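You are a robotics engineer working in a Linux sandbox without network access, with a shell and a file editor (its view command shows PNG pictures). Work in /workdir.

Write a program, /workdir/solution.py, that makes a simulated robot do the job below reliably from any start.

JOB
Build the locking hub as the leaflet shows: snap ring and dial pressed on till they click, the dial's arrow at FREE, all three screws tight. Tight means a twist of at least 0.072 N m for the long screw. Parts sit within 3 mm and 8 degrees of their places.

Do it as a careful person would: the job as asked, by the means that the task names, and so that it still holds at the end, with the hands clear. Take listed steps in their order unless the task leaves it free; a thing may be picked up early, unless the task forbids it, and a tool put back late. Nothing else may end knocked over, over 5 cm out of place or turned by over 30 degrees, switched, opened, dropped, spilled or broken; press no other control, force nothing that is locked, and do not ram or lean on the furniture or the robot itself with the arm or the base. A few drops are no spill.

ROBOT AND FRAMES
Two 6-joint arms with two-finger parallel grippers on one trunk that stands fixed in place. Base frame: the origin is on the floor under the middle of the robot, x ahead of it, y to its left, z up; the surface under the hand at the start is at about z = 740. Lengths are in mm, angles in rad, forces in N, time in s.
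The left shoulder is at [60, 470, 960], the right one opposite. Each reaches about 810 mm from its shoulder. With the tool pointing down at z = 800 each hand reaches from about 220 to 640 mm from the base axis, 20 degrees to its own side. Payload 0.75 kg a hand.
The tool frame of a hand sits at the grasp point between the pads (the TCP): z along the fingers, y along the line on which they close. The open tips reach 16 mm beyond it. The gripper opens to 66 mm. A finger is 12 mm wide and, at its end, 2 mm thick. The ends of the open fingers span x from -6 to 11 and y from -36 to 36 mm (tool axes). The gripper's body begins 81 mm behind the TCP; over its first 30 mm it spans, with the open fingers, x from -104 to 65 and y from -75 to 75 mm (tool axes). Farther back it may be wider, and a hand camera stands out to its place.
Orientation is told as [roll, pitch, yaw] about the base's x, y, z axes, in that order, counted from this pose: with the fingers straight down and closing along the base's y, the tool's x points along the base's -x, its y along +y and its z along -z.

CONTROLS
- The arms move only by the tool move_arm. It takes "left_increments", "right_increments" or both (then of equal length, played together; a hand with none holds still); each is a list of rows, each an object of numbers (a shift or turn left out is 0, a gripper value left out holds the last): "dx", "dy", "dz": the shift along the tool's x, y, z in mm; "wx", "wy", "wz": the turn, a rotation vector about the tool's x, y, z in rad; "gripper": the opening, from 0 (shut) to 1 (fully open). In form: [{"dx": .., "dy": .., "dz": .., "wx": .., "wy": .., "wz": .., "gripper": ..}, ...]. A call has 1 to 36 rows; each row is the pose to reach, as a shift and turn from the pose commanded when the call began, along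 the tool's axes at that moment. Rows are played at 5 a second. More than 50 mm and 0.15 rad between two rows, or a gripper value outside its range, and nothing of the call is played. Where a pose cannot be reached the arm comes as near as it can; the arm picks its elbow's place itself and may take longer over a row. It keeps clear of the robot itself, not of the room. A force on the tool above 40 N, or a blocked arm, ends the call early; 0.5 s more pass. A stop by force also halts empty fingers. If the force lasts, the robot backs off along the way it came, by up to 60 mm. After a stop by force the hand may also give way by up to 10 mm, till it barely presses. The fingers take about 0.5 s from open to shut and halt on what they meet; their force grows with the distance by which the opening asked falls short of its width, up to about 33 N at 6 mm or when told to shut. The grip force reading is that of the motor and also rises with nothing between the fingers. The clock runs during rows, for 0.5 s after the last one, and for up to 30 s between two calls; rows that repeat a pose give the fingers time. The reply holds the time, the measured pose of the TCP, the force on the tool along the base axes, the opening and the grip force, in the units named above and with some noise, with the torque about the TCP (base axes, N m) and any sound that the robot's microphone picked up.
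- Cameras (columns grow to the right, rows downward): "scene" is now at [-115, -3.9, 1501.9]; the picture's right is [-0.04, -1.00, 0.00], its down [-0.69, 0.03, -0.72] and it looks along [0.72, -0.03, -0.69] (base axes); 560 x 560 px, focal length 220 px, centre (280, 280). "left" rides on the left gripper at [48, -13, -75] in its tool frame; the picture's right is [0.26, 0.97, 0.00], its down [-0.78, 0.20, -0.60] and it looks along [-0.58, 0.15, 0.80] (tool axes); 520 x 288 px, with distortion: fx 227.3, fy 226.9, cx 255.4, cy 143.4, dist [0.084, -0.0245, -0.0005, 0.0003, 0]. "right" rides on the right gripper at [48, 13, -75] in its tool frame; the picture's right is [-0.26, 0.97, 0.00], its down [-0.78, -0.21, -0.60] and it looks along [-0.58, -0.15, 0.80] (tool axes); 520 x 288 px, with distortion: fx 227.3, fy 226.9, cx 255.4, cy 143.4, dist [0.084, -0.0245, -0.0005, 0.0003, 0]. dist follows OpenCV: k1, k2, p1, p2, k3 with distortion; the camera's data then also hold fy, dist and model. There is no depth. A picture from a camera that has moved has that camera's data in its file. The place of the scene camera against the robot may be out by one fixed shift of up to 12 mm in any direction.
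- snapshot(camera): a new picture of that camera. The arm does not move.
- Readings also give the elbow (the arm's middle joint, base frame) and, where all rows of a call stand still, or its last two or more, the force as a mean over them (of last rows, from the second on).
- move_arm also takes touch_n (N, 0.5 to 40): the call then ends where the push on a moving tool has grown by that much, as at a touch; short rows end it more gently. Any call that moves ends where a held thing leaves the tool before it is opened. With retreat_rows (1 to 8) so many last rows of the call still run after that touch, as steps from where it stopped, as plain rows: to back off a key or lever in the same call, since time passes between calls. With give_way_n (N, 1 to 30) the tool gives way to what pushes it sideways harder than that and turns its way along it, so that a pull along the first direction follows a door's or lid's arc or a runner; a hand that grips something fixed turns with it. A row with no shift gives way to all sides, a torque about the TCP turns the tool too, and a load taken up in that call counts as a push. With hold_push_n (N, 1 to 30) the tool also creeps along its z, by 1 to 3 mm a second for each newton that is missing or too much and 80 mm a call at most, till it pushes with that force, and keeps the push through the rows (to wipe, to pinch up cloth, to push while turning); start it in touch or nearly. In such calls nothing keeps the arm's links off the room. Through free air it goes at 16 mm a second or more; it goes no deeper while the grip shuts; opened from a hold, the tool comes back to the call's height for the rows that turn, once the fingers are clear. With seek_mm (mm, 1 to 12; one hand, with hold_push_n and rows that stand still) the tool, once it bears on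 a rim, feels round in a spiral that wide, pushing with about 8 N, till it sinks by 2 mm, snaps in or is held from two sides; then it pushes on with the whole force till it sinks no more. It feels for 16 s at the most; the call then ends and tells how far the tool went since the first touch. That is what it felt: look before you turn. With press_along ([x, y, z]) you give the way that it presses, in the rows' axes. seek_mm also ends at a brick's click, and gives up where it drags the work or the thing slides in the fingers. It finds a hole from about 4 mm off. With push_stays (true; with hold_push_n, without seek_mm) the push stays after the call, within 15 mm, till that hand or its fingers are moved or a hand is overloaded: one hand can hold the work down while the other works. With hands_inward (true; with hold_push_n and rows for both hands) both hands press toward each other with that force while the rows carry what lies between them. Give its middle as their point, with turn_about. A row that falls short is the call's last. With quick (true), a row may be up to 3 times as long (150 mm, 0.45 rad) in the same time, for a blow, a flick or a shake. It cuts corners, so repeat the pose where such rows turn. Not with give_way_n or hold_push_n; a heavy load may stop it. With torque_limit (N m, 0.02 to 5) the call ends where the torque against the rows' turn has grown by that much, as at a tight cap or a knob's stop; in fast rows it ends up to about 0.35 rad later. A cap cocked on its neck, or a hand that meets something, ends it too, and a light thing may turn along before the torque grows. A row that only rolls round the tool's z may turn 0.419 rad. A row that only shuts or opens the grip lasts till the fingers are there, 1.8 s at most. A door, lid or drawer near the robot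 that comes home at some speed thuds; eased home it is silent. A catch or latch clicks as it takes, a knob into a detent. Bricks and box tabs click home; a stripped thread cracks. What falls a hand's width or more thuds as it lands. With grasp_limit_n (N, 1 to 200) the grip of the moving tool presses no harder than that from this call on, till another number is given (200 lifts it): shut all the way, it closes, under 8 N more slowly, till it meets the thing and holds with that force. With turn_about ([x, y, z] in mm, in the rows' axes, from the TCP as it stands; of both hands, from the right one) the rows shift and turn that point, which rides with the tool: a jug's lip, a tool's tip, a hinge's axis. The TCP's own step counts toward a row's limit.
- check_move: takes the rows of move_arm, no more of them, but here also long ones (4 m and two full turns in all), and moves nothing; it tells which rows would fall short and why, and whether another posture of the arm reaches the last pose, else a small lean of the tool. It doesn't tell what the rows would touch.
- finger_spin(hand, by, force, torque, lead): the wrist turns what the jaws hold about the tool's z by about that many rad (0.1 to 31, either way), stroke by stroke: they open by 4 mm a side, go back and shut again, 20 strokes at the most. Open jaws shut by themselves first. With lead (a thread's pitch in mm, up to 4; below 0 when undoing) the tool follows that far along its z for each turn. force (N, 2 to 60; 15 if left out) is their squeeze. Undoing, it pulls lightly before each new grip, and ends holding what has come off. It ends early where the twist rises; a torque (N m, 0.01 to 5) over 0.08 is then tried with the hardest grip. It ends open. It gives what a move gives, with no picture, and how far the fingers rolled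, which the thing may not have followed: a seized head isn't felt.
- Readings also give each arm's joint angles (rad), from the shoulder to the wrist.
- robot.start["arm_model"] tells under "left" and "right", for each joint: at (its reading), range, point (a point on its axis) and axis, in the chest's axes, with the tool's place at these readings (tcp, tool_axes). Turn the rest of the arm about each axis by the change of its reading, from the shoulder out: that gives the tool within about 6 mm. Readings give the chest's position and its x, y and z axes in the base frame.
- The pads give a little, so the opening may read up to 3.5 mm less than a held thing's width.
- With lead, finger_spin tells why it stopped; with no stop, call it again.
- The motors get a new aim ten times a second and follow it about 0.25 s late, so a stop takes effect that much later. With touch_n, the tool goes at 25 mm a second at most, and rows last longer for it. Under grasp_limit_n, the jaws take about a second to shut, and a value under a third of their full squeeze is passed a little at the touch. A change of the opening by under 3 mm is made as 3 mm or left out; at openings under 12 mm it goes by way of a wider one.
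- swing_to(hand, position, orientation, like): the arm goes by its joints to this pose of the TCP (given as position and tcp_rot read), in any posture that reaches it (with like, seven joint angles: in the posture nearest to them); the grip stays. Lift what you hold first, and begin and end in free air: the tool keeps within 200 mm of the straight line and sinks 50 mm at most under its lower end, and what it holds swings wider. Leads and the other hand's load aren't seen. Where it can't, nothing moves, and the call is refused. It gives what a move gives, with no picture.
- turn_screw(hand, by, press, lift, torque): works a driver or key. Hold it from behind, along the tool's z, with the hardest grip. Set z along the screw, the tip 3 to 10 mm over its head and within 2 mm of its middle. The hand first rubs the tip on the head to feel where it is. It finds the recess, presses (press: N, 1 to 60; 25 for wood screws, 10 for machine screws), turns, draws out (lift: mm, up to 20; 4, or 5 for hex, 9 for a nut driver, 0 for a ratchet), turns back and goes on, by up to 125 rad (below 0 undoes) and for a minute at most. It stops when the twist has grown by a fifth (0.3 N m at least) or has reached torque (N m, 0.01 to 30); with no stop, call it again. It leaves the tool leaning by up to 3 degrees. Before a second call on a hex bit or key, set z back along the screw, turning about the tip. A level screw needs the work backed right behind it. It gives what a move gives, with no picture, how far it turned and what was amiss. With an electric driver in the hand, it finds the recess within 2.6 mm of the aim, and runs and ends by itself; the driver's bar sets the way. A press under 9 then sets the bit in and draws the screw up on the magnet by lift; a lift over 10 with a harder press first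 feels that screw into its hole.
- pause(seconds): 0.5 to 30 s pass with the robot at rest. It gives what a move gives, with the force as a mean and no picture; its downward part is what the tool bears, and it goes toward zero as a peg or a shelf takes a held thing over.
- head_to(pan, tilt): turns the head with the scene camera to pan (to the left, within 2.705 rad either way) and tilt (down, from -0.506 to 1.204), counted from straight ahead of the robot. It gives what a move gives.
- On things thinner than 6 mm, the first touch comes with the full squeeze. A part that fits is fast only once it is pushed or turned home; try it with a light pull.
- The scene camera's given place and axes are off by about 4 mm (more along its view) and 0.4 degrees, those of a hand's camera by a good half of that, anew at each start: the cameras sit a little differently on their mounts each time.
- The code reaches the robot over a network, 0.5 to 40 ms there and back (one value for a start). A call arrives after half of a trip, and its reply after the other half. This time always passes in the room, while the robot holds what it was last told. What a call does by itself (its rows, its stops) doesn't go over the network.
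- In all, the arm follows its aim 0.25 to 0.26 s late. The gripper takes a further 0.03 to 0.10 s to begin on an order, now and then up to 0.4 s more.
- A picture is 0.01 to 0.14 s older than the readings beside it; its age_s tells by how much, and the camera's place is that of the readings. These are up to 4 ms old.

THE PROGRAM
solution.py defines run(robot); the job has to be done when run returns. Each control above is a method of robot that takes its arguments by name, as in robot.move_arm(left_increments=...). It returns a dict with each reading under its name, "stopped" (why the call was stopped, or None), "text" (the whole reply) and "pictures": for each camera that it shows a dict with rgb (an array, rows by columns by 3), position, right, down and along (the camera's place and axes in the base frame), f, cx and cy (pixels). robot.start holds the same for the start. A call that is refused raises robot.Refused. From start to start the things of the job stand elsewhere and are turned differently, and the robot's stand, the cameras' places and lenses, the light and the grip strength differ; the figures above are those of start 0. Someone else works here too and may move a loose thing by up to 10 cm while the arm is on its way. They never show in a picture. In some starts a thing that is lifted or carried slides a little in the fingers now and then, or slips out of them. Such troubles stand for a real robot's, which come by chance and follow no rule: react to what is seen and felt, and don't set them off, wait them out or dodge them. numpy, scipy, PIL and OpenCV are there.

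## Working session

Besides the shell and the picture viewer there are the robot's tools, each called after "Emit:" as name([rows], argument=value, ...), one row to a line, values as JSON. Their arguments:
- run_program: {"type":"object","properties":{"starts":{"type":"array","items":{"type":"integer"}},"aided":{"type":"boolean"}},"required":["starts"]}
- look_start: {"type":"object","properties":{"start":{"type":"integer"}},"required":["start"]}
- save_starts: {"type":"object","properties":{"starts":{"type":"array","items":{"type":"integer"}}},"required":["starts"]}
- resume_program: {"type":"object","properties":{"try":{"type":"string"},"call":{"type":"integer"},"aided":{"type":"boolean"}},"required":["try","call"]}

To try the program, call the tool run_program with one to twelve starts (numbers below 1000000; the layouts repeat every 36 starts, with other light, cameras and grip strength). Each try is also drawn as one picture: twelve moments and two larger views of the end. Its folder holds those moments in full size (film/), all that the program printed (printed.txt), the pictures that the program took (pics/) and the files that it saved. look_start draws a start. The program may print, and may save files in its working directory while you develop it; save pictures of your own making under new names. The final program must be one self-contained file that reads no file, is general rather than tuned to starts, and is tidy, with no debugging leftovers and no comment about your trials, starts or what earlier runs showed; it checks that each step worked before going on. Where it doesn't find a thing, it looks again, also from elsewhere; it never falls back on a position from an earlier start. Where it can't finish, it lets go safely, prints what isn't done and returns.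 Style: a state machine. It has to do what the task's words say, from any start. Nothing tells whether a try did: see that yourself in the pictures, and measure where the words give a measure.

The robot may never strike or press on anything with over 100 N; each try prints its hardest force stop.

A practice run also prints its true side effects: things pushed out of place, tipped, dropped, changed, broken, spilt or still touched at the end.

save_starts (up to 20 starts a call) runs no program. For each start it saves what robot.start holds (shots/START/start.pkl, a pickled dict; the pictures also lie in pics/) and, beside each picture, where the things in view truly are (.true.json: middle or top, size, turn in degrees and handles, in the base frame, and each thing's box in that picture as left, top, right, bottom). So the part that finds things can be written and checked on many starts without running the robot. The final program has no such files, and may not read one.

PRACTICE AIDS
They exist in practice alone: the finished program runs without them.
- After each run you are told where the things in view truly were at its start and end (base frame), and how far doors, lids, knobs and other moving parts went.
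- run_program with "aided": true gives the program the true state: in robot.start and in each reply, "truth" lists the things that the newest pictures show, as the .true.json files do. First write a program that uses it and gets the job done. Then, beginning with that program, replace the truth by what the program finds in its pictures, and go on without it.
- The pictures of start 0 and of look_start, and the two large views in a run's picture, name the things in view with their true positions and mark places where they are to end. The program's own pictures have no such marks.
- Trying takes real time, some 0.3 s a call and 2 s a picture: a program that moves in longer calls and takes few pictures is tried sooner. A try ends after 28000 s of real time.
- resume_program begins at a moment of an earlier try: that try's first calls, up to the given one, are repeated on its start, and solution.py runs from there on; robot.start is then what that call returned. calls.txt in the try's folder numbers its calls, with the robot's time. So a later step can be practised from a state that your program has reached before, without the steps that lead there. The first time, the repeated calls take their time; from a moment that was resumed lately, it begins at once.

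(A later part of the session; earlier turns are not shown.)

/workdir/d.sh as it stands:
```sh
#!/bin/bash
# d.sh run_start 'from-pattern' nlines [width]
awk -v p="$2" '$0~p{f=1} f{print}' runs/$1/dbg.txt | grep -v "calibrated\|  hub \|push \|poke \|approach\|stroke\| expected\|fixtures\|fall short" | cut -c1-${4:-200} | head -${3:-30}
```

```bash
cd /workdir && ./d.sh 058_start47 '== r12' 110 200 | grep -v "^== d\|turn owed" | cut -c1-200
```

```text
== r12 call 1019 t 1810 real 3444
STUDY 12 left pic 216 score 0.88 cross -34 cost 0.11 TRUE 471 56 z764..828 yaw 235 tilt 0
STUDY driver pic 217 score 0.68 change -1 cross 23 cost 0.12
PLAN stubby screwdriver right worth 3.99 at [ 623. -195.  744.] tilt 0.01 lean 0.90 heading 63 turn 0 None False t 1832
  first pic 218 score 0.63 [ 5.3  1.4  1.5  1.2 -1.8  0.1] TRUE 627 -194 z745..843 yaw 7 tilt 84
  second pic 219 score [0.63 0.48] [-1.3  0.3  0.5 -0.1  0.1  0. ] [ 625.98 -191.59  746.25]
  miss [0.12 0.07 1.1 ]
  width 35.5 force 33.0
  hand pics [220] part [0.65] hub [] w 35.5 slid [-1.3  2.6 -0.5  0.   3.3 -1.2]
  odds [(10, np.float64(1.0)), (11, np.float64(0.98)), (12, np.float64(0.81))]
TIGHTEN 10 arc 83 from 50 start 50 cross 27 TRUE 533 85 z764..828 yaw 208 tilt 0
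  hand pics [224, 222, 225] part [0.61 0.72 0.7 ] hub [0.   0.74 0.84 0.   0.49 0.62 0.   0.   0.   0.   0.71 0.72 0.   0.63 0.72] w 35.5 slid [-0.9  0.1 -0.1  0.1  0.6 -0.2]
    off [-3.6 -7.  74.8 -0.2 -1.5 -0.5] cams [-0.  -4.1  2.1  0.4 -0.  -0.2] [-0.5 -0.9 -0.1 -0.  -0.   0. ] [-0.2  0.  -0.9  0.  -0.  -0. ] TRUE 537 74 z841..940 yaw 60 tilt 84
  [1057] STOPPED: stopped in row 8 (right hand): the force on the tool passed its limit at 40 N (the readings are from after the stop); the commanded pose is now the me
TROUBLE Trouble the hand met something on its way down in tighten setbacks 1 t 1874
  hand pics [226] part [0.67] hub [] w 35.3 slid [ 7.9  4.3  0.2  2.6 -5.   0.6]
  hand pics [227] part [0.69] hub [] w 35.3 slid [ 0.2  0.1  0.1  0.1 -0.3 -0.3]
  hand pics [228] part [0.67] hub [] w 35.3 slid [-1.1 -0.9  0.1 -0.5  0.6  0.2]
  hand pics [229] part [0.69] hub [] w 35.3 slid [ 0.3  0.   0.1  0.1 -0.2 -0.3]
  hand pics [230] part [0.67] hub [] w 35.3 slid [ 0.1 -0.   0.1  0.1 -0.2 -0.3]
   stowed TRUE 626 -195 z745..843 yaw 47 tilt 86
STUDY driver pic 232 score 0.88 change 1 cross 24 cost 0.06
PLAN stubby screwdriver right worth 4.04 at [ 624. -189.  747.] tilt 0.04 lean 0.90 heading 64 turn 0 None False t 1953
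  first pic 233 score 0.53 [ 0.3 -3.8 -2.  -0.7 -0.3  0.5] TRUE 626 -195 z745..843 yaw 47 tilt 86
  second pic 234 score [0.52 0.73] [-0.1  1.1  0.1  0.6 -1.4  0.1] [ 625.06 -191.23  745.02]
  miss [-0.1   0.15 -1.15]
  width 35.3 force 33.0
  hand pics [235] part [0.65] hub [] w 35.3 slid [-0.2  2.1  0.8  0.7  1.4 -0.1]
  odds [(10, np.float64(1.0)), (11, np.float64(0.98)), (12, np.float64(0.42))]
TIGHTEN 10 arc 83 from 51 start 51 cross 27 TRUE 533 85 z764..828 yaw 208 tilt 0
  hand pics [239, 237, 240] part [0.63 0.86 0.82] hub [0.   0.8  0.86 0.   0.55 0.63 0.   0.   0.   0.   0.8  0.86 0.   0.69 0.75] w 35.3 slid [-0.7  0.1 -0.   0.1  0.4 -0.1]
    off [-4.9 -5.  68.5 -0.5 -2.4 -0.3] cams [ 0.  -3.8  2.5  0.3 -0.  -0.1] [ 0.3 -0.2 -0.1  0.   0.  -0. ] [ 0.1 -0.   0.4 -0.   0.  -0. ] TRUE 534 73 z834..934 yaw 66 tilt 83
  [1145] STOPPED: stopped in row 8 (right hand): the force on the tool passed its limit at 40 N (the readings are from after the stop); the commanded pose is now the me
TROUBLE Trouble the hand met something on its way down in tighten setbacks 3 t 1995
  hand pics [241] part [0.64] hub [] w 35.3 slid [ 0.7  0.3  0.3  0.1 -0.4 -0.2]
  hand pics [242] part [0.65] hub [] w 35.3 slid [-2.  -2.3  0.1 -1.7  1.4 -0. ]
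   stowed TRUE 625 -195 z745..843 yaw 49 tilt 86
STUDY 10 left pic 245 score 0.83 cross 26 cost 0.00 TRUE 533 85 z764..828 yaw 208 tilt 0
STUDY driver pic 246 score 0.57 change 1 cross 26 cost -0.06
PLAN stubby screwdriver right worth 4.05 at [ 624. -188.  746.] tilt 0.07 lean 0.90 heading 76 turn 0 None False t 2064
  first pic 247 score 0.75 [-4.4 -5.1 -0.4 -1.7  0.8 -0.4] TRUE 625 -195 z745..843 yaw 49 tilt 86
  second pic 248 score [0.78 0.77] [-0.5  0.4 -0.7 -0.6  0.8  0. ] [ 621.37 -194.76  744.61]
  miss [ 0.19  0.17 -0.79]
  width 34.9 force 32.6
  hand pics [249] part [0.62] hub [] w 34.9 slid [ 3.2  5.   1.   2.  -1.  -0.2]
  odds [(10, np.float64(1.0)), (11, np.float64(1.0)), (12, np.float64(0.97))]
TIGHTEN 10 arc 79 from 37 start 37 cross 26 TRUE 533 85 z764..828 yaw 208 tilt 0
  hand pics [253, 251, 254] part [0.45 0.82 0.78] hub [0.   0.83 0.82 0.   0.52 0.39 0.   0.   0.   0.   0.83 0.81 0.   0.74 0.76] w 34.9 slid [-0.9 -0.7  0.5  0.6  0.   0. ]
    off [-2.1 -5.9 68.4  1.  -2.3 -0.3] cams [ 0.5 -2.2  2.9  0.1 -0.  -0.1] [ 0.  -1.3  0.5  0.   0.  -0. ] [-0.2  0.6 -0.7 -0.  -0.   0. ] TRUE 534 73 z833..933 yaw 52 tilt 84
  hand pics [255, 256] part [0.56 0.66] hub [0.   0.84 0.   0.41 0.   0.   0.   0.87 0.   0.82] w 34.9 slid [ 0.3  0.6 -0.8 -1.   0.8  0.1]
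    off [ 0.3  1.  60.4 -0.2 -1.5 -0.1] cams [-0.4 -0.6  0.4  0.  -0.  -0. ] [ 0.3 -0.5  0.5  0.  -0.  -0. ] TRUE 532 80 z826..925 yaw 51 tilt 84
  [1236] STOPPED: stopped in row 13 (right hand): the torque grew by the amount asked; the commanded pose is now the measured one
    swept from 37 to -2 of -38 tip [-4.2 -6.2 56.8] h 77.2 tq [-0.15, 0.0, -0.01] F [-1. -2.  1.] w 34.7
  [1238] STOPPED: stopped in row 3 (right hand): the torque grew by the amount asked; the commanded pose is now the measured one
    swept from -2 to -4 of -38 tip [-3.9 -5.9 57. ] h 77.2 tq [-0.32, 0.14, -0.01] F [4. 5. 3.] w 34.7
  hand pics [257] part [0.66] hub [] w 34.7 slid [ 6.8  6.   0.5  4.  -4.7 -0.5]
   tight True TRUE 533 85 z764..828 yaw 178 tilt 0
== c13t call 1241 t 2135 real 4163
  odds [(11, np.float64(1.0)), (12, np.float64(0.86))]
TIGHTEN 11 arc 86 from 46 start 42 cross 17 TRUE 471 114 z764..828 yaw 17 tilt 0
  hand pics [261, 259, 262] part [0.52 0.66 0.83] hub [0.   0.82 0.85 0.   0.66 0.51 0.   0.   0.   0.   0.66 0.9  0.   0.68 0.76] w 34.7 slid [-1.3 -0.4  1.3  1.1 -0.3  0.6]
    off [-2.5 -0.1 74.   1.5 -2.   0.8] cams [-0.3 -3.6  1.7  0.4  0.1  0.1] [-0.  -0.2 -0.1 -0.   0.  -0. ] [ 0.7 -0.2  0.9 -0.   0.   0. ] TRUE 471 106 z840..939 yaw 55 tilt 85
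  hand pics [263, 264] part [0.59 0.85] hub [0.   0.86 0.   0.57 0.   0.   0.   0.82 0.   0.72] w 34.7 slid [ 1.8  1.3 -0.1  0.7 -0.8 -1.8]
    off [ 0.4  2.2 60.1  1.1 -2.7 -1.6] cams [-0.9 -0.9  0.7  0.1 -0.   0. ] [-0.2  0.4 -0.5 -0.  -0.   0. ] TRUE 471 109 z825..925 yaw 54 tilt 84
  hand pics [265, 266] part [0.59 0.81] hub [0.   0.88 0.   0.53 0.   0.   0.   0.87 0.   0.7 ] w 34.7 slid [-11.1 -11.8   2.9  -9.5   8.7  -0.8]
    off [-8.2 -8.5 57.1 -7.7  5.  -1.2] cams [-0.3 -0.9  0.5  0.1  0.   0. ] [-0.3 -0.2  0.1 -0.   0.  -0. ] TRUE 471 106 z821..923 yaw 21 tilt 75
  hand pics [267, 268] part [0.29 0.68] hub [0.   0.88 0.   0.53 0.   0.   0.   0.87 0.   0.69] w 34.7 slid [-21.9 -26.4   8.6 -20.1  16.9  -1. ]
    off [-19.7 -26.9  66.7 -19.9  17.1  -1.1] cams [ 2.   1.2 -0.3 -0.3  0.3 -0.1] [ 0.   0.1 -0.1  0.  -0.   0. ] TRUE 475 100 z827..930 yaw 9 tilt 60
  hand pics [269, 270] part [0.27 0.88] hub [0.   0.88 0.   0.53 0.   0.   0.   0.68 0.   0.7 ] w 34.7 slid [ 0.8  0.6  0.7 -0.2 -0.2 -0.6]
    off [ 1.2  0.8 59.9 -0.2 -0.2 -0.6] cams [-0.4 -0.2 -0.8 -0.  -0.1  0. ] [0.2 0.1 0.  0.  0.  0. ] TRUE 473 111 z825..925 yaw 40 tilt 83
    swept from 42 to 15 of 15 tip [ 1.8 -1.9 56.6] h 58.3 tq [0.39, -0.2, -0.02] F [4. 6. 4.] w 34.7
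  hand pics [271] part [0.43] hub [] w 34.7 slid [ 6.8  7.8  0.8  6.2 -5.6  0.7]
   tight False TRUE 471 114 z764..828 yaw 18 tilt 0
  odds [(11, np.float64(0.0)), (12, np.float64(0.69))]
TIGHTEN 12 arc 55 from -11 start -11 cross -34 TRUE 471 56 z764..828 yaw 235 tilt 0
  hand pics [275, 273, 276] part [0.45 0.43 0.81] hub [0.   0.91 0.84 0.   0.48 0.35 0.   0.   0.   0.   0.86 0.8  0.   0.79 0.72] w 34.7 slid [-6.9 -8.5  1.1 -7.1  5.5 -0.4]
    off [-7.1 -7.7 72.8 -7.3  5.5 -0.7] cams [-0.6 -2.   2.6  0.  -0.   0.1] [ 0.4 -0.2  0.1 -0.  -0.  -0. ] [ 0.4  0.1 -0.4 -0.  -0.  -0. ] TRUE 466 51 z837..939 yaw -35 tilt 77
  hand pics [277, 278] part [0.44 0.81] hub [0.   0.84 0.   0.37 0.   0.   0.   0.8  0.   0.71] w 34.7 slid [ 0.8  1.2 -0.8  1.5 -1.1  0.1]
    off [ 0.4 -0.1 58.5 -1.2  1.1 -0.3] cams [-0.4 -0.5  0.4  0.  -0.1  0. ] [-0.5 -0.2  0.5 -0.   0.  -0. ] TRUE 471 54 z825..924 yaw -26 tilt 82
  [1320] STOPPED: stopped in row 5 (right hand): the force on the tool passed its limit at 46 N (the readings are from after the stop); the commanded pose is now the me
    swept from -11 to -7 of 13 tip [-48.  -46.6  41.7] h 57.0 tq [-0.06, 0.18, 0.03] F [-2. -2.  1.] w 34.2
  hand pics [279] part [0.16] hub [] w 34.2 slid [ 1.3  2.9  0.5  2.  -1.  -0.2]
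   tight False TRUE 471 56 z764..828 yaw 236 tilt 0
  odds [(11, np.float64(0.14)), (12, np.float64(0.66))]
TIGHTEN 12 arc 52 from 61 start 61 cross -34 TRUE 471 56 z764..828 yaw 236 tilt 0
  hand pics [283, 281, 284] part [0.08 0.25 0.16] hub [0.   0.88 0.82 0.   0.5  0.48 0.   0.   0.   0.   0.9  0.59 0.   0.85 0.73] w 34.0 slid [-1.2 -1.7  0.9  1.4 -1.  -0.1]
    off [ 1.2  1.9 68.9  0.4 -0.1 -0.2] cams [-0.7 -1.8  0.4  0.2 -0.   0. ] [ 0.5 -0.3  0.5 -0.1  0.  -0. ] [-0.1 -0.   0.2 -0.   0.   0. ] TRUE 471 67 z846..950 yaw 190 tilt 119
TROUBLE Trouble the stubby screwdriver is not seen in the fingers in tighten setbacks 0 t 2291
  hand pics [285] part [0.19] hub [] w 34.0 slid [-5.2 -3.1  3.8  1.2  1.5 -0.2]
   stowed TRUE 624 -185 z758..826 yaw 160 tilt 135
STUDY 12 left pic 288 score 0.92 cross -34 cost 0.05 TRUE 471 56 z764..828 yaw 236 tilt 0
STUDY driver pic 289 score 0.24 change 42 cross 67 cost 0.10
STUDY driver pic 290 score 0.28 change 44 cross 69 cost 0.04
STUDY driver pic 291 score 0.48 change -16 cross 99 cost 0.04
PLAN stubby screwdriver right worth 3.05 at [ 621. -193.  745.] tilt 0.03 lean 0.80 heading 49 turn 0 None False t 2388
  first pic 292 score 0.13 [ -1.  -12.6   0.8  -0.1   0.7  -0. ] TRUE 624 -185 z758..826 yaw 160 tilt 135
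TROUBLE Trouble the stubby screwdriver is not where it was in close_in setbacks 3 t 2394
 sought stubby screwdriver 0.19 0 None 
 sought stubby screwdriver 0.20 0 None 
 sought stubby screwdriver 0.21 0 None 
 sought stubby screwdriver 0.23 0 None 
 sought stubby screwdriver 0.23 0 None 
 sought stubby screwdriver 0.21 0 None 
END t 2940 real 5346 fitted 13 tight 1 troubles 4
```

```bash
cd /workdir && for s in 44 48 49 51 52 79 81 82 86; do echo "## $s"; awk '/^== r1/{f=1} f' runs/058_start$s/dbg.txt | grep "^PLAN stubby\|^TIGHTEN\|swept\| tight \|^TROUBLE\|stowed\|^STUDY 1" | sed -E 's/TRUE [-0-9]+ [-0-9]+ z/z/; s/ +/ /g; s/pic [0-9]+ //; s/stubby screwdriver//; s/ tq \[[^]]*\]//; s/ w [0-9.]+$//; s/ cost [-0-9.]+//; s/at \[[^]]*\] //; s/turn 0 None False//; s/ tilt 0$//; s/z764..828/S/' | awk '{printf "%s |", $0} /tight|TROUBLE|stowed|PLAN/{print ""}' | cut -c1-330; done
```

```text
## 44
STUDY 10 left score 0.91 cross 35 S yaw 215 |STUDY 11 left score 0.96 cross -20 S yaw -20 |STUDY 12 left score 0.96 cross -2 S yaw -2 |PLAN  right worth 4.15 tilt 0.01 lean 0.45 heading 41  t 1776 |
TIGHTEN 10 arc 93 from 68 start 61 cross 35 S yaw 215 | swept from 61 to -24 of -24 tip [ 2.2 -2.5 57.7] h 57.4 F [-6. -9. 11.] | tight False S yaw 214 |
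TIGHTEN 10 arc 96 from 70 start 70 cross 35 S yaw 214 | swept from 71 to -21 of -21 tip [ 0.9 -3.8 60.5] h 63.8 F [-5. -8. 8.] | tight False S yaw 214 |
TIGHTEN 11 arc 124 from 91 start 91 cross -20 S yaw -20 | swept from 91 to -26 of -27 tip [-2.6 -1.6 57.2] h 61.8 F [-3. -9. 8.] | tight False S yaw -23 |
TIGHTEN 11 arc 110 from 90 start 90 cross -20 S yaw -23 | swept from 90 to -15 of -15 tip [ 2.1 -6. 57. ] h 67.2 F [4. 4. 9.] | tight False S yaw -23 |
TIGHTEN 12 arc 175 from 120 start 113 cross -2 S yaw -2 | swept from 113 to 53 of -53 tip [ 0.3 -1.7 57.7] h 57.3 F [-3. -2. -1.] | swept from 53 to 51 of -53 tip [ 0.4 -1.3 57.3] h 57.3 F [-4. -4. -2.] | tight True S yaw -33 |
 stowed z745..843 yaw -8 tilt 86 |
STUDY 10 left score 0.92 cross 32 S yaw 214 |STUDY 11 left score 0.99 cross -23 S yaw -23 |PLAN  right worth 3.15 tilt 0.02 lean 0.45 heading 43  t 2116 |
TIGHTEN 10 arc 93 from 65 start 58 cross 32 S yaw 214 | swept from 58 to 24 of -23 tip [ 0.8 -1.9 55.1] h 55.4 F [-7. -8. -3.] | swept from 24 to 20 of -23 tip [ 1.4 -1.1 55. ] h 55.4 F [-4. -5. -1.] | tight True S yaw 201 |
TIGHTEN 11 arc 110 from 83 start 83 cross -23 S yaw -23 | swept from 83 to 52 of -24 tip [-0.3 -0. 59.1] h 57.0 F [ -7. -10. -2.] | swept from 52 to 50 of -24 tip [-0.1 1.3 59.5] h 57.0 F [ -8. -10. -3.] | tight True S yaw -37 |
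 stowed z745..843 yaw -10 tilt 85 |
END t 2346 real 6502 fitted 14 tight 3 troubles 0 |
## 48
STUDY 10 right score 0.98 cross 31 S yaw 32 |STUDY 11 right score 0.98 cross 14 S yaw 15 |STUDY 12 right score 0.95 cross -7 S yaw -6 |PLAN  right worth 4.19 tilt 0.00 lean 0.30 heading 7  t 1635 |
TIGHTEN 10 arc 210 from 149 start 145 cross 31 S yaw 32 | swept from 147 to 103 of -52 tip [-1.6 -1.5 55.3] h 56.2 F [-9. -7. -2.] | swept from 103 to 102 of -52 tip [-1.9 -0.9 55.5] h 56.2 F [-8. -7. -2.] | tight True S yaw 17 |
TIGHTEN 11 arc 237 from 171 start 130 cross 14 S yaw 15 | swept from 130 to 69 of -62 tip [ 1.4 -3.2 57.7] h 57.6 F [-1. -2. -1.] | swept from 69 to 67 of -62 tip [ 1.9 -0.9 57.5] h 57.6 F [ 0. -0. -1.] | tight True S yaw -18 |
TIGHTEN 12 arc 275 from -175 start -175 cross -7 S yaw -6 | swept from -175 to 163 of -86 tip [-0.1 -0.3 57.6] h 58.4 F [-2. -1. 1.] | swept from 163 to 161 of -86 tip [-0.2 -1.3 59.6] h 58.4 F [-7. -6. -2.] | tight True S yaw -14 |
 stowed z744..844 yaw 7 tilt 81 |
END t 1950 real 5228 fitted 14 tight 3 troubles 0 |
## 49
STUDY 10 right score 0.90 cross 2 S yaw 2 |STUDY 11 right score 0.92 cross -22 S yaw 157 |STUDY 12 right score 0.94 cross 37 S yaw -53 |PLAN  right worth 4.19 tilt 0.01 lean 0.30 heading -58  t 1789 |
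TIGHTEN 10 arc 124 from -110 start -155 cross 2 S yaw 3 | swept from -155 to 171 of 135 tip [ 0.7 -1.8 56.9] h 57.5 F [9. 9. 7.] | swept from 171 to 161 of 135 tip [ 1.3 -1.7 56.9] h 57.5 F [10. 10. 6.] | tight True S yaw -18 |
TIGHTEN 11 arc 172 from -75 start -89 cross -22 S yaw 157 | swept from -89 to -136 of 117 tip [ 1.2 -1.2 54.9] h 55.3 F [-2. -0. 0.] | swept from -136 to -138 of 117 tip [ 1. -1.4 55.8] h 55.3 F [-6. -6. -3.] | tight True S yaw 132 |
TIGHTEN 12 arc 254 from -36 start -36 cross 37 S yaw -52 | swept from -36 to -65 of 67 tip [-1.5 -0.5 56.4] h 56.3 F [-8. -7. -4.] | swept from -65 to -67 of 67 tip [-1.4 -0.7 58.7] h 56.3 F [-9. -8. -2.] | tight True S yaw -70 |
 stowed z745..843 yaw -21 tilt 83 |
END t 2089 real 5246 fitted 14 tight 3 troubles 2 |
## 51
STUDY 10 left score 0.94 cross -39 S yaw -40 |STUDY 11 left score 0.94 cross -4 S yaw -5 |STUDY 12 left score 0.89 cross -45 S yaw 46 |PLAN  right worth 4.14 tilt 0.01 lean 0.45 heading 54  t 1764 |
TIGHTEN 10 arc 93 from 175 start 165 cross -39 S yaw -39 | swept from 165 to 131 of 90 tip [ 0.4 -0.7 57.2] h 58.1 F [7. 8. 5.] | swept from 131 to 129 of 90 tip [ 1.3 -0.1 57. ] h 58.1 F [7. 9. 6.] | tight True S yaw -48 |
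TIGHTEN 11 arc 110 from -169 start -169 cross -4 S yaw -5 | swept from -169 to 162 of 85 tip [-0.4 -0.9 58.9] h 58.0 F [-8. -9. -2.] | swept from 162 to 160 of 85 tip [ 0.1 -0.1 60.6] h 58.0 F [-8. -9. -2.] | tight True S yaw -17 |
TIGHTEN 12 arc 172 from -141 start 161 cross -45 S yaw 46 | swept from 161 to 95 of 50 tip [-0.2 0.3 54.7] h 54.9 F [2. 4. 2.] | swept from 95 to 94 of 50 tip [ 0.9 0.7 54.5] h 54.9 F [3. 7. 6.] | tight True S yaw 8 |
 stowed z745..843 yaw 55 tilt 85 |
END t 2025 real 4254 fitted 14 tight 3 troubles 1 |
## 52
STUDY 10 left score 0.95 cross 12 S yaw 13 |STUDY 11 left score 0.96 cross -4 S yaw -4 |STUDY 12 right score 0.90 cross -6 S yaw -7 |PLAN  right worth 4.07 tilt 0.02 lean 0.70 heading 80  t 1888 |
TIGHTEN 10 arc 86 from 24 start 24 cross 12 S yaw 13 | swept from 24 to -25 of -61 tip [ 1.9 -2.1 57.7] h 58.2 F [-1. 1. 4.] | swept from -25 to -28 of -61 tip [ 3. -0.8 57.5] h 58.2 F [5. 7. 3.] | tight True S yaw -22 |
TIGHTEN 11 arc 96 from 32 start 21 cross -4 S yaw -4 | swept from 22 to -29 of -55 tip [ 1.7 -0.5 57.2] h 57.9 F [4. 8. 3.] | swept from -29 to -37 of -55 tip [ 1.8 -0.2 57.6] h 57.9 F [ 5. 11. 5.] | tight True S yaw -30 |
TIGHTEN 12 arc 138 from 49 start 18 cross -6 S yaw -7 | swept from 18 to -67 of -85 tip [-1.8 0.7 57.3] h 57.5 F [ 4. 11. 5.] | swept from -67 to -68 of -85 tip [-1.5 0.3 57.3] h 57.5 F [ 4. 11. 5.] | tight True S yaw -60 |
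 stowed z744..844 yaw -15 tilt 83 |
END t 2196 real 4705 fitted 14 tight 3 troubles 1 |
## 79
STUDY 10 left score 0.96 cross -26 S yaw -27 |STUDY 11 left score 0.96 cross 1 S yaw 0 |STUDY 12 left score 0.92 cross -3 S yaw -3 |PLAN  right worth 3.19 tilt 0.01 lean 0.95 heading 10  t 1876 |
TIGHTEN 12 arc 100 from 122 start 112 cross -3 S yaw -3 | swept from 112 to 76 of 24 tip [ 1.7 -0.9 58. ] h 57.9 F [ 1. -0. -0.] | swept from 76 to 59 of 24 tip [ 4.1 -0.4 58.1] h 57.9 F [2. 6. 2.] | tight True S yaw -29 |
TIGHTEN 11 arc 58 from 103 start 103 cross 1 S yaw 0 | swept from 103 to 88 of 47 tip [ 1. -2.4 60. ] h 57.7 F [-10. -12. -0.] | swept from 88 to 83 of 47 tip [ 2.8 -0.1 60.2] h 57.7 F [-10. -11. -1.] | tight True S yaw -10 |
TIGHTEN 10 arc 48 from 92 start 92 cross -26 S yaw -26 |TROUBLE Trouble the hand met something on its way down in tighten setbacks 0 t 2049 |
 stowed z745..844 yaw 32 tilt 84 |
PLAN  right worth 1.36 tilt 0.00 lean 1.10 heading 38  t 2102 |
TIGHTEN 10 arc 58 from 69 start 69 cross -26 S yaw -26 | swept from 69 to 60 of 14 tip [ 1.7 -0.8 59.4] h 56.6 F [-10. -9. 1.] | swept from 60 to 51 of 14 tip [ 1.6 0. 57.8] h 56.6 F [-9. -9. -0.] | tight True S yaw -36 |
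 stowed z745..843 yaw 51 tilt 86 |
END t 2324 real 5530 fitted 14 tight 3 troubles 1 |
## 81
STUDY 10 left score 0.86 cross 22 S yaw 24 |STUDY 11 left score 0.90 cross -33 S yaw 57 |TROUBLE Trouble the fingers do not get hold of the screw in run_down setbacks 0 t 1976 |
STUDY 12 left score 0.92 cross 19 S yaw 201 |PLAN  right worth 3.92 tilt 0.01 lean 0.90 heading 42  t 2037 |
TIGHTEN 11 arc 100 from 77 start 77 cross -33 S yaw 57 | swept from 77 to -17 of -17 tip [ 6.2 -7.4 57.3] h 56.4 F [ 8. 11. 9.] | tight False S yaw 58 |
TIGHTEN 11 arc 103 from 81 start 81 cross -33 S yaw 58 | swept from 81 to 74 of -18 tip [-11.6 -9. 43.9] h 106.4 F [-10. -8. -1.] | tight False S yaw 59 |
 stowed z745..843 yaw 44 tilt 86 |
STUDY 11 left score 0.90 cross -32 S yaw 59 |PLAN  right worth 3.93 tilt 0.02 lean 0.90 heading -43  t 2206 |
TIGHTEN 11 arc 100 from 167 start 167 cross -32 S yaw 59 | swept from 167 to 70 of 69 tip [-3.1 -7.9 55.3] h 75.7 F [ -6. -12. 3.] | tight False S yaw 59 |
TIGHTEN 11 arc 100 from 162 start 162 cross -32 S yaw 59 | swept from 162 to 124 of 123 tip [-0.7 -3.4 58. ] h 58.8 F [4. 1. 5.] | tight False S yaw 59 |
TIGHTEN 10 arc 86 from 152 start 142 cross 22 S yaw 28 | swept from 142 to 86 of 70 tip [ 1.2 -2.8 56.6] h 58.7 F [5. 9. 3.] | swept from 86 to 82 of 70 tip [ 1.6 -2.5 56.7] h 58.7 F [ 6. 10. 4.] | tight True S yaw -7 |
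TIGHTEN 12 arc 131 from 175 start 133 cross 19 S yaw 201 | swept from 133 to 123 of 122 tip [ 2.3 -1.2 60.4] h 59.5 F [4. 3. 5.] | tight False S yaw 195 |
TIGHTEN 12 arc 131 from 174 start 174 cross 19 S yaw 195 | swept from 174 to 47 of 48 tip [ 3.5 -4.8 58. ] h 57.8 F [-3. -8. 10.] | tight False S yaw 105 |
TROUBLE Trouble the hand was stopped on its way in stow setbacks 0 t 2563 |
 stowed z744..844 yaw 46 tilt 84 |
STUDY 11 left score 0.96 cross -31 S yaw 59 |STUDY 12 right score 0.91 cross 12 S yaw 104 |PLAN  right worth 3.07 tilt 0.06 lean 0.65 heading -38  t 2634 |
TIGHTEN 11 arc 72 from 152 start 152 cross -39 S yaw 59 | swept from 152 to 108 of 82 tip [ 1. -0.2 57.8] h 57.2 F [ 8. 11. 6.] | swept from 108 to 107 of 82 tip [ 2.1 0.4 57.4] h 57.2 F [ 9. 10. 6.] | tight True S yaw 16 |
TIGHTEN 12 arc 120 from 171 start 127 cross 12 S yaw 104 | swept from 127 to 55 of 55 tip [ 2.5 -0.8 58.1] h 58.4 F [-1. -3. 9.] | tight False S yaw 55 |
TIGHTEN 12 arc 120 from 172 start 172 cross 12 S yaw 55 | swept from 172 to 137 of 54 tip [-0.8 -1.9 58.8] h 57.9 F [-8. -7. -2.] | swept from 137 to 136 of 54 tip [-0.8 -1.8 59.2] h 57.9 F [-8. -7. -2.] | tight True S yaw 45 |
 stowed z745..843 yaw 49 tilt 86 |
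END t 2964 real 6931 fitted 14 tight 3 troubles 3 |
## 82
STUDY 10 left score 0.97 cross -5 S yaw -4 |STUDY 11 left score 0.98 cross 0 S yaw 0 |STUDY 12 left score 0.93 cross -3 S yaw -3 |PLAN  right worth 3.99 tilt 0.01 lean 0.95 heading -7  t 1938 |
TIGHTEN 11 arc 86 from 115 start 115 cross 0 S yaw 0 |TROUBLE Trouble the  does not go in in tighten setbacks 1 t 2073 |
 stowed z744..844 yaw -18 tilt 83 |
PLAN  right worth 4.00 tilt 0.02 lean 0.95 heading -10  t 2118 |
TIGHTEN 11 arc 86 from 114 start 114 cross 0 S yaw 0 |TROUBLE Trouble the hand met something on its way down in tighten setbacks 3 t 2238 |
 stowed z744..844 yaw -15 tilt 81 |
STUDY 11 left score 0.92 cross 1 S yaw 0 |PLAN  right worth 4.04 tilt 0.05 lean 0.90 heading -9  t 2295 |
TIGHTEN 11 arc 79 from 111 start 111 cross 1 S yaw 0 | swept from 112 to 73 of 33 tip [ 0.1 -1.3 56.8] h 59.2 F [2. 1. 1.] | swept from 73 to 70 of 33 tip [ 1.4 -0.9 56.6] h 59.2 F [4. 5. 2.] | tight True S yaw -23 |
TIGHTEN 12 arc 117 from 125 start 111 cross -3 S yaw -3 | swept from 111 to 37 of 11 tip [ 2.7 -1.1 57. ] h 58.1 F [3. 8. 3.] | swept from 37 to 36 of 11 tip [ 1.2 -1.3 56.9] h 58.1 F [3. 7. 3.] | tight True S yaw -55 |
TIGHTEN 10 arc 65 from 94 start 94 cross -5 S yaw -4 | swept from 92 to 30 of 30 tip [ 5. -1.6 57.2] h 56.5 F [-1. -5. 28.] | tight False S yaw -12 |
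TIGHTEN 10 arc 79 from 103 start 103 cross -5 S yaw -12 |TROUBLE Trouble the hand met something on its way down in tighten setbacks 0 t 2561 |
 stowed z744..845 yaw 10 tilt 81 |
STUDY 10 left score 0.94 cross -12 S yaw -12 |PLAN  right worth 2.01 tilt 0.06 lean 0.95 heading 89  t 2618 |
TIGHTEN 10 arc 62 from -3 start -3 cross -12 S yaw -12 | swept from -4 to -36 of -62 tip [ 3.9 -2.2 59.1] h 60.1 F [7. 9. 3.] | swept from -36 to -37 of -62 tip [ 4. -2.4 59.2] h 60.1 F [-1. -2. 2.] | tight True S yaw -40 |
 stowed z744..844 yaw 3 tilt 80 |
END t 2884 real 5662 fitted 14 tight 3 troubles 9 |
## 86
STUDY 10 left score 0.92 cross -31 S yaw 58 |STUDY 11 left score 0.94 cross -29 S yaw -30 |STUDY 12 left score 0.97 cross -23 S yaw 68 |PLAN  right worth 4.03 tilt 0.02 lean 0.80 heading 115  t 2103 |
TIGHTEN 12 arc 113 from -174 start -177 cross -23 S yaw 68 | swept from -177 to 126 of 71 tip [-0.9 0.4 57.4] h 57.6 F [3. 4. 3.] | swept from 126 to 124 of 71 tip [-0.5 1.1 57.4] h 57.6 F [3. 4. 4.] | tight True S yaw 37 |
TIGHTEN 11 arc 65 from 164 start 164 cross -29 S yaw -29 | swept from 164 to 140 of 95 tip [-0.8 -0.7 57.6] h 57.8 F [-3. -3. -1.] | swept from 140 to 137 of 95 tip [ 0.1 0.9 57.4] h 57.8 F [-4. -5. -1.] | tight True S yaw -39 |
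TIGHTEN 10 arc 48 from 149 start 149 cross -31 S yaw 59 | swept from 149 to 118 of 102 tip [ 0.4 0.3 56.8] h 56.2 F [-1. 0. 4.] | swept from 118 to 117 of 102 tip [ 1.9 1.8 56.9] h 56.2 F [8. 8. 5.] | tight True S yaw 29 |
 stowed z744..844 yaw -10 tilt 83 |
END t 2409 real 4408 fitted 14 tight 3 troubles 4 |
```

```bash
cd /workdir && cat tmp/off.py | head -30; cat src/b_kin.py
```

```text
# offline access to a checkpoint: w=load_ck(run,tag)
import os,sys
exec(open('/workdir/tmp/env.py').read())
os.makedirs('/tmp/off',exist_ok=True); os.chdir('/tmp/off')
exec(open('/workdir/tmp/dev.py').read())
def say(*a): print(*a)
def note(*a): pass
def note_pose(*a): pass
class _Fake: start={}; Refused=Exception
def load_ck(run,tag): return restore(_Fake(),rundir(run)+'/ck_%s.pkl'%tag)
def newpic(e):
    p=Picture(e['pic'],e['place'].copy()); p.blocked=np.unpackbits(e['blocked'])[:p.blocked.size].reshape(p.blocked.shape); p.index=-1; return p


# ---------------------------------------------------------------- kinematics

TOOL_DOWN = np.diag([-1.0, 1.0, -1.0])
UPPER_ARM = np.array([59.55, 0.0, 300.0])
FOREARM = 300.0
HAND = 199.75
FULL_STRETCH = 598.0
EASY_LOW = np.array([-2.9, -1.7, 0.2, -2.6, 0.2, -2.93])
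EASY_HIGH = np.array([2.9, 1.19, 2.98, 2.6, 2.08, 2.93])
WRIST_SAG = 8e-3
STIFFNESS = np.array([60.0, 280.0, 270.0, 55.0, 110.0, 6.0])


def tool_axes(heading, lean):
    """Fingers pointing down and, by `lean`, forward along `heading`; they close on a level line."""
    return rot_z(heading) @ rot_y(-lean) @ TOOL_DOWN


def heading_of(T):
    return float(np.arctan2(-T[0, 1], T[1, 1]))


class Chain:
    """The joints of one arm.

    `offsets` holds what the six readings and the shoulder's place are out by, and `trim` the small motion
    that is still to be added where the hand is at work.
    """

    def __init__(self, side):
        self.sign = 1.0 if side == "right" else -1.0
        self.shoulder = np.array([60.0, -470.0 * self.sign, 960.0])
        self.offsets, self.trim = np.zeros(9), np.eye(4)

    def nominal(self, q):
        A = rot_z(self.sign * q[0]) @ rot_y(q[1])
        elbow = self.shoulder + A @ UPPER_ARM
        A = A @ rot_y(q[2])
        wrist = elbow + FOREARM * A[:, 2]
        A = A @ rot_z(self.sign * q[3]) @ rot_y(q[4]) @ rot_z(self.sign * q[5])
        return pose(wrist + HAND * A[:, 2], A)

    def solve(self, T):
        """The joints that give nominal poses, or the stretched arm that comes nearest to them."""
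        x, y, z = np.moveaxis(T[..., :3, 3] - HAND * T[..., :3, 2] - self.shoulder, -1, 0)
        upper, bend, d = norm(UPPER_ARM), np.arctan2(UPPER_ARM[0], UPPER_ARM[2]), np.sqrt(x * x + y * y + z * z)
        lift = np.arccos(np.clip((upper ** 2 + d * d - FOREARM ** 2) / (2 * upper * d), -1, 1))
        q0, q1 = np.arctan2(y, x), np.arctan2(np.hypot(x, y), z) - lift - bend
        q2 = np.arccos(np.clip((d * d - upper ** 2 - FOREARM ** 2) / (2 * upper * FOREARM), -1, 1)) + bend
        c, s, cc, ss = np.cos(q0), np.sin(q0), np.cos(q1 + q2), np.sin(q1 + q2)
        forearm = np.array([[c * cc, s * cc, -ss], [-s, c, 0 * c], [c * ss, s * ss, cc]])
        M = np.einsum("ik...,...kj->ij...", forearm, T[..., :3, :3])
        return np.stack([self.sign * q0, q1, q2, self.sign * np.arctan2(M[1, 2], M[0, 2]),
                         np.arccos(np.clip(M[2, 2], -1, 1)), self.sign * np.arctan2(M[2, 1], -M[2, 0])], -1)

    def error(self, q):
        """True joints less read joints: the offsets, and the wrist giving under the hand's weight."""
        A = rot_y(q[1] + q[2]) @ rot_z(self.sign * q[3])
        moment = np.cross(A @ [np.sin(q[4]), 0, np.cos(q[4])], -UP)
        sag = WRIST_SAG * np.array([0, 0, 0, self.sign * moment @ A[:, 2], moment @ A[:, 1], 0])
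        return self.offsets[:6] + sag

    def true_pose(self, q):
        return self.trim @ shifted(self.nominal(q + self.error(q)), self.offsets[6:])

    def joints(self, T):
        """The joint readings at which the tool truly has this pose."""
        q = self.solve(shifted(inv(self.trim) @ T, -self.offsets[6:]))
        return q - self.error(q - self.offsets[:6])

    def strain(self, q, point, force, torque):
        """How far the motors' aims must lead the joints to bear on a point of the tool (N and N m, base axes)."""
        T, load = self.nominal(q), np.zeros(6)
        for joint, nudge in enumerate(1e-5 * np.eye(6)):
            S = self.nominal(q + nudge)
            load[joint] = (apply(S, point) - apply(T, point)) @ force / 1000 + rot_log(S[:3, :3] @ T[:3, :3].T) @ torque
        return load / 1e-5 / STIFFNESS

    def azimuth(self, point):
        return float(np.arctan2(point[1] - self.shoulder[1], point[0] - self.shoulder[0]))

    def stretch(self, T):
        return np.linalg.norm(T[..., :3, 3] - HAND * T[..., :3, 2] - self.shoulder - self.offsets[6:], axis=-1)

    def slack(self, T):
        """How far poses lie within the arm's easy range, in mm; below zero they lie outside."""
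        q, stretch = self.solve(shifted(T, -self.offsets[6:])) - self.offsets[:6], self.stretch(T)
        joints = np.minimum(q - EASY_LOW, EASY_HIGH - q).min(-1)
        return np.minimum(np.minimum(FULL_STRETCH - stretch, stretch - 190.0), 200.0 * joints)

    def raised(self, T, level):
        """A pose over T at this height at least, drawn toward the shoulder as far as the reach needs."""
        T = shifted(T, UP * max(level - T[2, 3], 0))
        inward = polar(-2.0, self.azimuth(T[:3, 3] - HAND * T[:3, 2]))
        while self.stretch(T) > FULL_STRETCH + 2.0:
            T = shifted(T, inward)
        return T

    def leant(self, T, point):
        """Pose T, tipped about a point of the tool as far as the reach needs."""
        centre = apply(T, point)
        R = rot_exp(polar(0.01, self.azimuth(centre) - np.pi / 2))
        for _ in range(30):
            if self.stretch(T) < FULL_STRETCH + 3.0:
                break
            T = pose(centre + R @ (T[:3, 3] - centre), R @ T[:3, :3])
        return T
```

```bash
cd /workdir && awk '/^TIGHTEN 10 arc 79/{f=1} f' runs/058_start47/dbg.txt | grep -v "calibrated\|  hub " | head -62 | cut -c1-170; echo; awk '/^TIGHTEN 11 arc 103/{f=1} f' runs/058_start81/dbg.txt | grep -v "calibrated\|  hub " | head -24 | cut -c1-170
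```

```text
TIGHTEN 10 arc 79 from 37 start 37 cross 26 TRUE 533 85 z764..828 yaw 208 tilt 0
  hand pics [253, 251, 254] part [0.45 0.82 0.78] hub [0.   0.83 0.82 0.   0.52 0.39 0.   0.   0.   0.   0.83 0.81 0.   0.74 0.76] w 34.9 slid [-0.9 -0.7  0.5  0.6  0.   
    off [-2.1 -5.9 68.4  1.  -2.3 -0.3] cams [ 0.5 -2.2  2.9  0.1 -0.  -0.1] [ 0.  -1.3  0.5  0.   0.  -0. ] [-0.2  0.6 -0.7 -0.  -0.   0. ] TRUE 534 73 z833..933 yaw 52 
   approach 2 [ 0.29 -0.44  0.88]
    stroke [0.96 0.52 0.76]
  hand pics [255, 256] part [0.56 0.66] hub [0.   0.84 0.   0.41 0.   0.   0.   0.87 0.   0.82] w 34.9 slid [ 0.3  0.6 -0.8 -1.   0.8  0.1]
    off [ 0.3  1.  60.4 -0.2 -1.5 -0.1] cams [-0.4 -0.6  0.4  0.  -0.  -0. ] [ 0.3 -0.5  0.5  0.  -0.  -0. ] TRUE 532 80 z826..925 yaw 51 tilt 84
    push 0 [ 2.66  0.64 -1.47] F [ 2. -2.  8.] w 34.9 
    push 3 [1.31 0.08 4.68] F [-15.   3.   4.] w 34.9 
    push 6 [ 1.2  -1.03 -1.2 ] F [-3.  1.  6.] w 34.9 
    push 3 [ 1.08 -1.54  4.5 ] F [-4. -0.  4.] w 34.9 
    push 6 [-0.62 -1.55 -1.43] F [-7.  2.  5.] w 34.9 
    push 3 [ 0.38 -0.94  3.92] F [-21.   4.   2.] w 34.9 
    push 6 [-3.29 -2.45  2.66] F [-17.   3.   4.] w 34.9 
    push 3 [-1.   -2.23  2.85] F [-16.   3.   1.] w 34.9 
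    push 6 [ 1.54 -3.59 17.94] F [-12.   2.   6.] w 34.9 
  [1236] STOPPED: stopped in row 13 (right hand): the torque grew by the amount asked; the commanded pose is now the measured one
    swept from 37 to -2 of -38 tip [-4.2 -6.2 56.8] h 77.2 tq [-0.15, 0.0, -0.01] F [-1. -2.  1.] w 34.7
  [1238] STOPPED: stopped in row 3 (right hand): the torque grew by the amount asked; the commanded pose is now the measured one
    swept from -2 to -4 of -38 tip [-3.9 -5.9 57. ] h 77.2 tq [-0.32, 0.14, -0.01] F [4. 5. 3.] w 34.7
  hand pics [257] part [0.66] hub [] w 34.7 slid [ 6.8  6.   0.5  4.  -4.7 -0.5]
   tight True TRUE 533 85 z764..828 yaw 178 tilt 0
== c13t call 1241 t 2135 real 4163
  odds [(11, np.float64(1.0)), (12, np.float64(0.86))]
== d11_1 call 1241 t 2135 real 4163
TIGHTEN 11 arc 86 from 46 start 42 cross 17 TRUE 471 114 z764..828 yaw 17 tilt 0
  hand pics [261, 259, 262] part [0.52 0.66 0.83] hub [0.   0.82 0.85 0.   0.66 0.51 0.   0.   0.   0.   0.66 0.9  0.   0.68 0.76] w 34.7 slid [-1.3 -0.4  1.3  1.1 -0.3  
    off [-2.5 -0.1 74.   1.5 -2.   0.8] cams [-0.3 -3.6  1.7  0.4  0.1  0.1] [-0.  -0.2 -0.1 -0.   0.  -0. ] [ 0.7 -0.2  0.9 -0.   0.   0. ] TRUE 471 106 z840..939 yaw 55
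   approach 2 [0.01 0.07 0.33]
    stroke [ 0.37  0.92 -0.59]
  hand pics [263, 264] part [0.59 0.85] hub [0.   0.86 0.   0.57 0.   0.   0.   0.82 0.   0.72] w 34.7 slid [ 1.8  1.3 -0.1  0.7 -0.8 -1.8]
    off [ 0.4  2.2 60.1  1.1 -2.7 -1.6] cams [-0.9 -0.9  0.7  0.1 -0.   0. ] [-0.2  0.4 -0.5 -0.  -0.   0. ] TRUE 471 109 z825..925 yaw 54 tilt 84
   approach 5 [-2.92 -2.04 12.74]
    stroke [ 5.    2.71 -5.24]
  hand pics [265, 266] part [0.59 0.81] hub [0.   0.88 0.   0.53 0.   0.   0.   0.87 0.   0.7 ] w 34.7 slid [-11.1 -11.8   2.9  -9.5   8.7  -0.8]
    off [-8.2 -8.5 57.1 -7.7  5.  -1.2] cams [-0.3 -0.9  0.5  0.1  0.   0. ] [-0.3 -0.2  0.1 -0.   0.  -0. ] TRUE 471 106 z821..923 yaw 21 tilt 75
   approach 5 [-1.16 -0.13 -3.06]
    stroke [-0.14  0.25 -1.61]
  hand pics [267, 268] part [0.29 0.68] hub [0.   0.88 0.   0.53 0.   0.   0.   0.87 0.   0.69] w 34.7 slid [-21.9 -26.4   8.6 -20.1  16.9  -1. ]
    off [-19.7 -26.9  66.7 -19.9  17.1  -1.1] cams [ 2.   1.2 -0.3 -0.3  0.3 -0.1] [ 0.   0.1 -0.1  0.  -0.   0. ] TRUE 475 100 z827..930 yaw 9 tilt 60
   approach 3 [-0.1   0.25  0.92]
    stroke [ 0.79 -0.18 -0.05]
  hand pics [269, 270] part [0.27 0.88] hub [0.   0.88 0.   0.53 0.   0.   0.   0.68 0.   0.7 ] w 34.7 slid [ 0.8  0.6  0.7 -0.2 -0.2 -0.6]
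    off [ 1.2  0.8 59.9 -0.2 -0.2 -0.6] cams [-0.4 -0.2 -0.8 -0.  -0.1  0. ] [0.2 0.1 0.  0.  0.  0. ] TRUE 473 111 z825..925 yaw 40 tilt 83
    push 0 [ 1.65  0.27 -0.2 ] F [-14.   2.   5.] w 34.7 
    push 3 [ 1.1   0.25 -0.76] F [-6.  0.  6.] w 34.7 
    push 6 [ 1.27  0.46 -1.02] F [ 5. -2.  8.] w 34.7 
    swept from 42 to 15 of 15 tip [ 1.8 -1.9 56.6] h 58.3 tq [0.39, -0.2, -0.02] F [4. 6. 4.] w 34.7
  hand pics [271] part [0.43] hub [] w 34.7 slid [ 6.8  7.8  0.8  6.2 -5.6  0.7]
   tight False TRUE 471 114 z764..828 yaw 18 tilt 0
  odds [(11, np.float64(0.0)), (12, np.float64(0.69))]
== d12_1 call 1294 t 2228 real 4482
TIGHTEN 12 arc 55 from -11 start -11 cross -34 TRUE 471 56 z764..828 yaw 235 tilt 0
  hand pics [275, 273, 276] part [0.45 0.43 0.81] hub [0.   0.91 0.84 0.   0.48 0.35 0.   0.   0.   0.   0.86 0.8  0.   0.79 0.72] w 34.7 slid [-6.9 -8.5  1.1 -7.1  5.5 -
    off [-7.1 -7.7 72.8 -7.3  5.5 -0.7] cams [-0.6 -2.   2.6  0.  -0.   0.1] [ 0.4 -0.2  0.1 -0.  -0.  -0. ] [ 0.4  0.1 -0.4 -0.  -0.  -0. ] TRUE 466 51 z837..939 yaw -35
   approach 3 [0.15 0.02 0.14]
    stroke [-0.48 -0.21 -0.91]
  hand pics [277, 278] part [0.44 0.81] hub [0.   0.84 0.   0.37 0.   0.   0.   0.8  0.   0.71] w 34.7 slid [ 0.8  1.2 -0.8  1.5 -1.1  0.1]
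    off [ 0.4 -0.1 58.5 -1.2  1.1 -0.3] cams [-0.4 -0.5  0.4  0.  -0.1  0. ] [-0.5 -0.2  0.5 -0.   0.  -0. ] TRUE 471 54 z825..924 yaw -26 tilt 82
    push 0 [ 0.42 -0.46 -1.84] F [-1.  0.  3.] w 34.7 
    push 3 [ 0.41 -0.59 -1.99] F [2. 0. 6.] w 34.7 
    push 6 [ 0.19 -0.56 -2.28] F [ 4. -1.  8.] w 34.7 

TIGHTEN 11 arc 103 from 81 start 81 cross -33 TRUE 521 64 z764..828 yaw 58 tilt 0
  hand pics [273, 271, 274] part [0.5  0.83 0.76] hub [0.   0.8  0.82 0.   0.56 0.47 0.   0.   0.   0.   0.62 0.82 0.   0.62 0.72] w 31.9 slid [-1.9 -0.2  0.2  0.2  0.6 -
    off [-0.3 -0.  78.1 -0.8 -0.8  0.1] cams [-1.1 -2.8  2.4  0.4 -0.   0.1] [ 0.1  0.  -0.1 -0.   0.   0. ] [-0.4  0.2 -1.  -0.  -0.   0. ] TRUE 522 62 z843..943 yaw 84 
   approach 2 [ 0.05 -0.1  -1.08]
    stroke [-0.16  0.26 -1.18]
  hand pics [275, 276] part [0.61 0.79] hub [0.   0.83 0.   0.45 0.   0.   0.   0.94 0.   0.72] w 31.9 slid [ 0.2 -1.3 -0.1 -1.2  0.6  1. ]
    off [-0.3 -1.1 58.8 -1.4 -0.1  1. ] cams [ 0.  -0.3 -0.   0.   0.1  0. ] [ 0.5 -0.6  0.8  0.  -0.  -0. ] TRUE 523 63 z825..924 yaw 78 tilt 82
    push 0 [ 4.56 -1.1  25.38] F [-15.   4.   2.] w 31.7 
    push 3 [ 1.49 -1.75 45.95] F [-3.  0.  3.] w 31.7 
    push 6 [-5.16 -3.68 47.12] F [-7.  3.  1.] w 31.7 
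  [1294] STOPPED: stopped in row 4 (right hand): the force on the tool passed its limit at 40 N (the readings are from after the stop); the commanded pose is now the me
    swept from 81 to 74 of -18 tip [-11.6  -9.   43.9] h 106.4 tq [0.11, -0.02, -0.07] F [-10.  -8.  -1.] w 31.2
  hand pics [277] part [0.63] hub [] w 31.2 slid [-2.9 -2.   0.4 -1.6  2.7  0.9]
   tight False TRUE 521 64 z764..828 yaw 59 tilt 0
  odds [(10, np.float64(0.01)), (12, np.float64(0.0))]
  hand pics [278] part [0.64] hub [] w 31.2 slid [-0.6 -0.1  0.1 -0.1  0.3  0.4]
   approach 1 [-0.43  0.09 -0.47]
    push 0 [-0.89  0.13 35.06] F [ 0. -0.  1.] w 31.2 
    push 0 [ 0.28 -0.37 32.84] F [2. 1. 3.] w 31.2 
    push 3 [ 0.64 -0.5  32.38] F [ 3. -1.  5.] w 31.2 
  hand pics [279] part [0.65] hub [] w 31.2 slid [-0.5 -0.4 -0.1 -0.2  0.4  0.5]
   approach 0 [-0.71 -0.04  0.63]
    push 0 [-0.36 -1.31 37.16] F [1. 0. 0.] w 31.0 
    push 0 [-0.39 -0.69 33.52] F [-3.  1.  5.] w 31.0 
```

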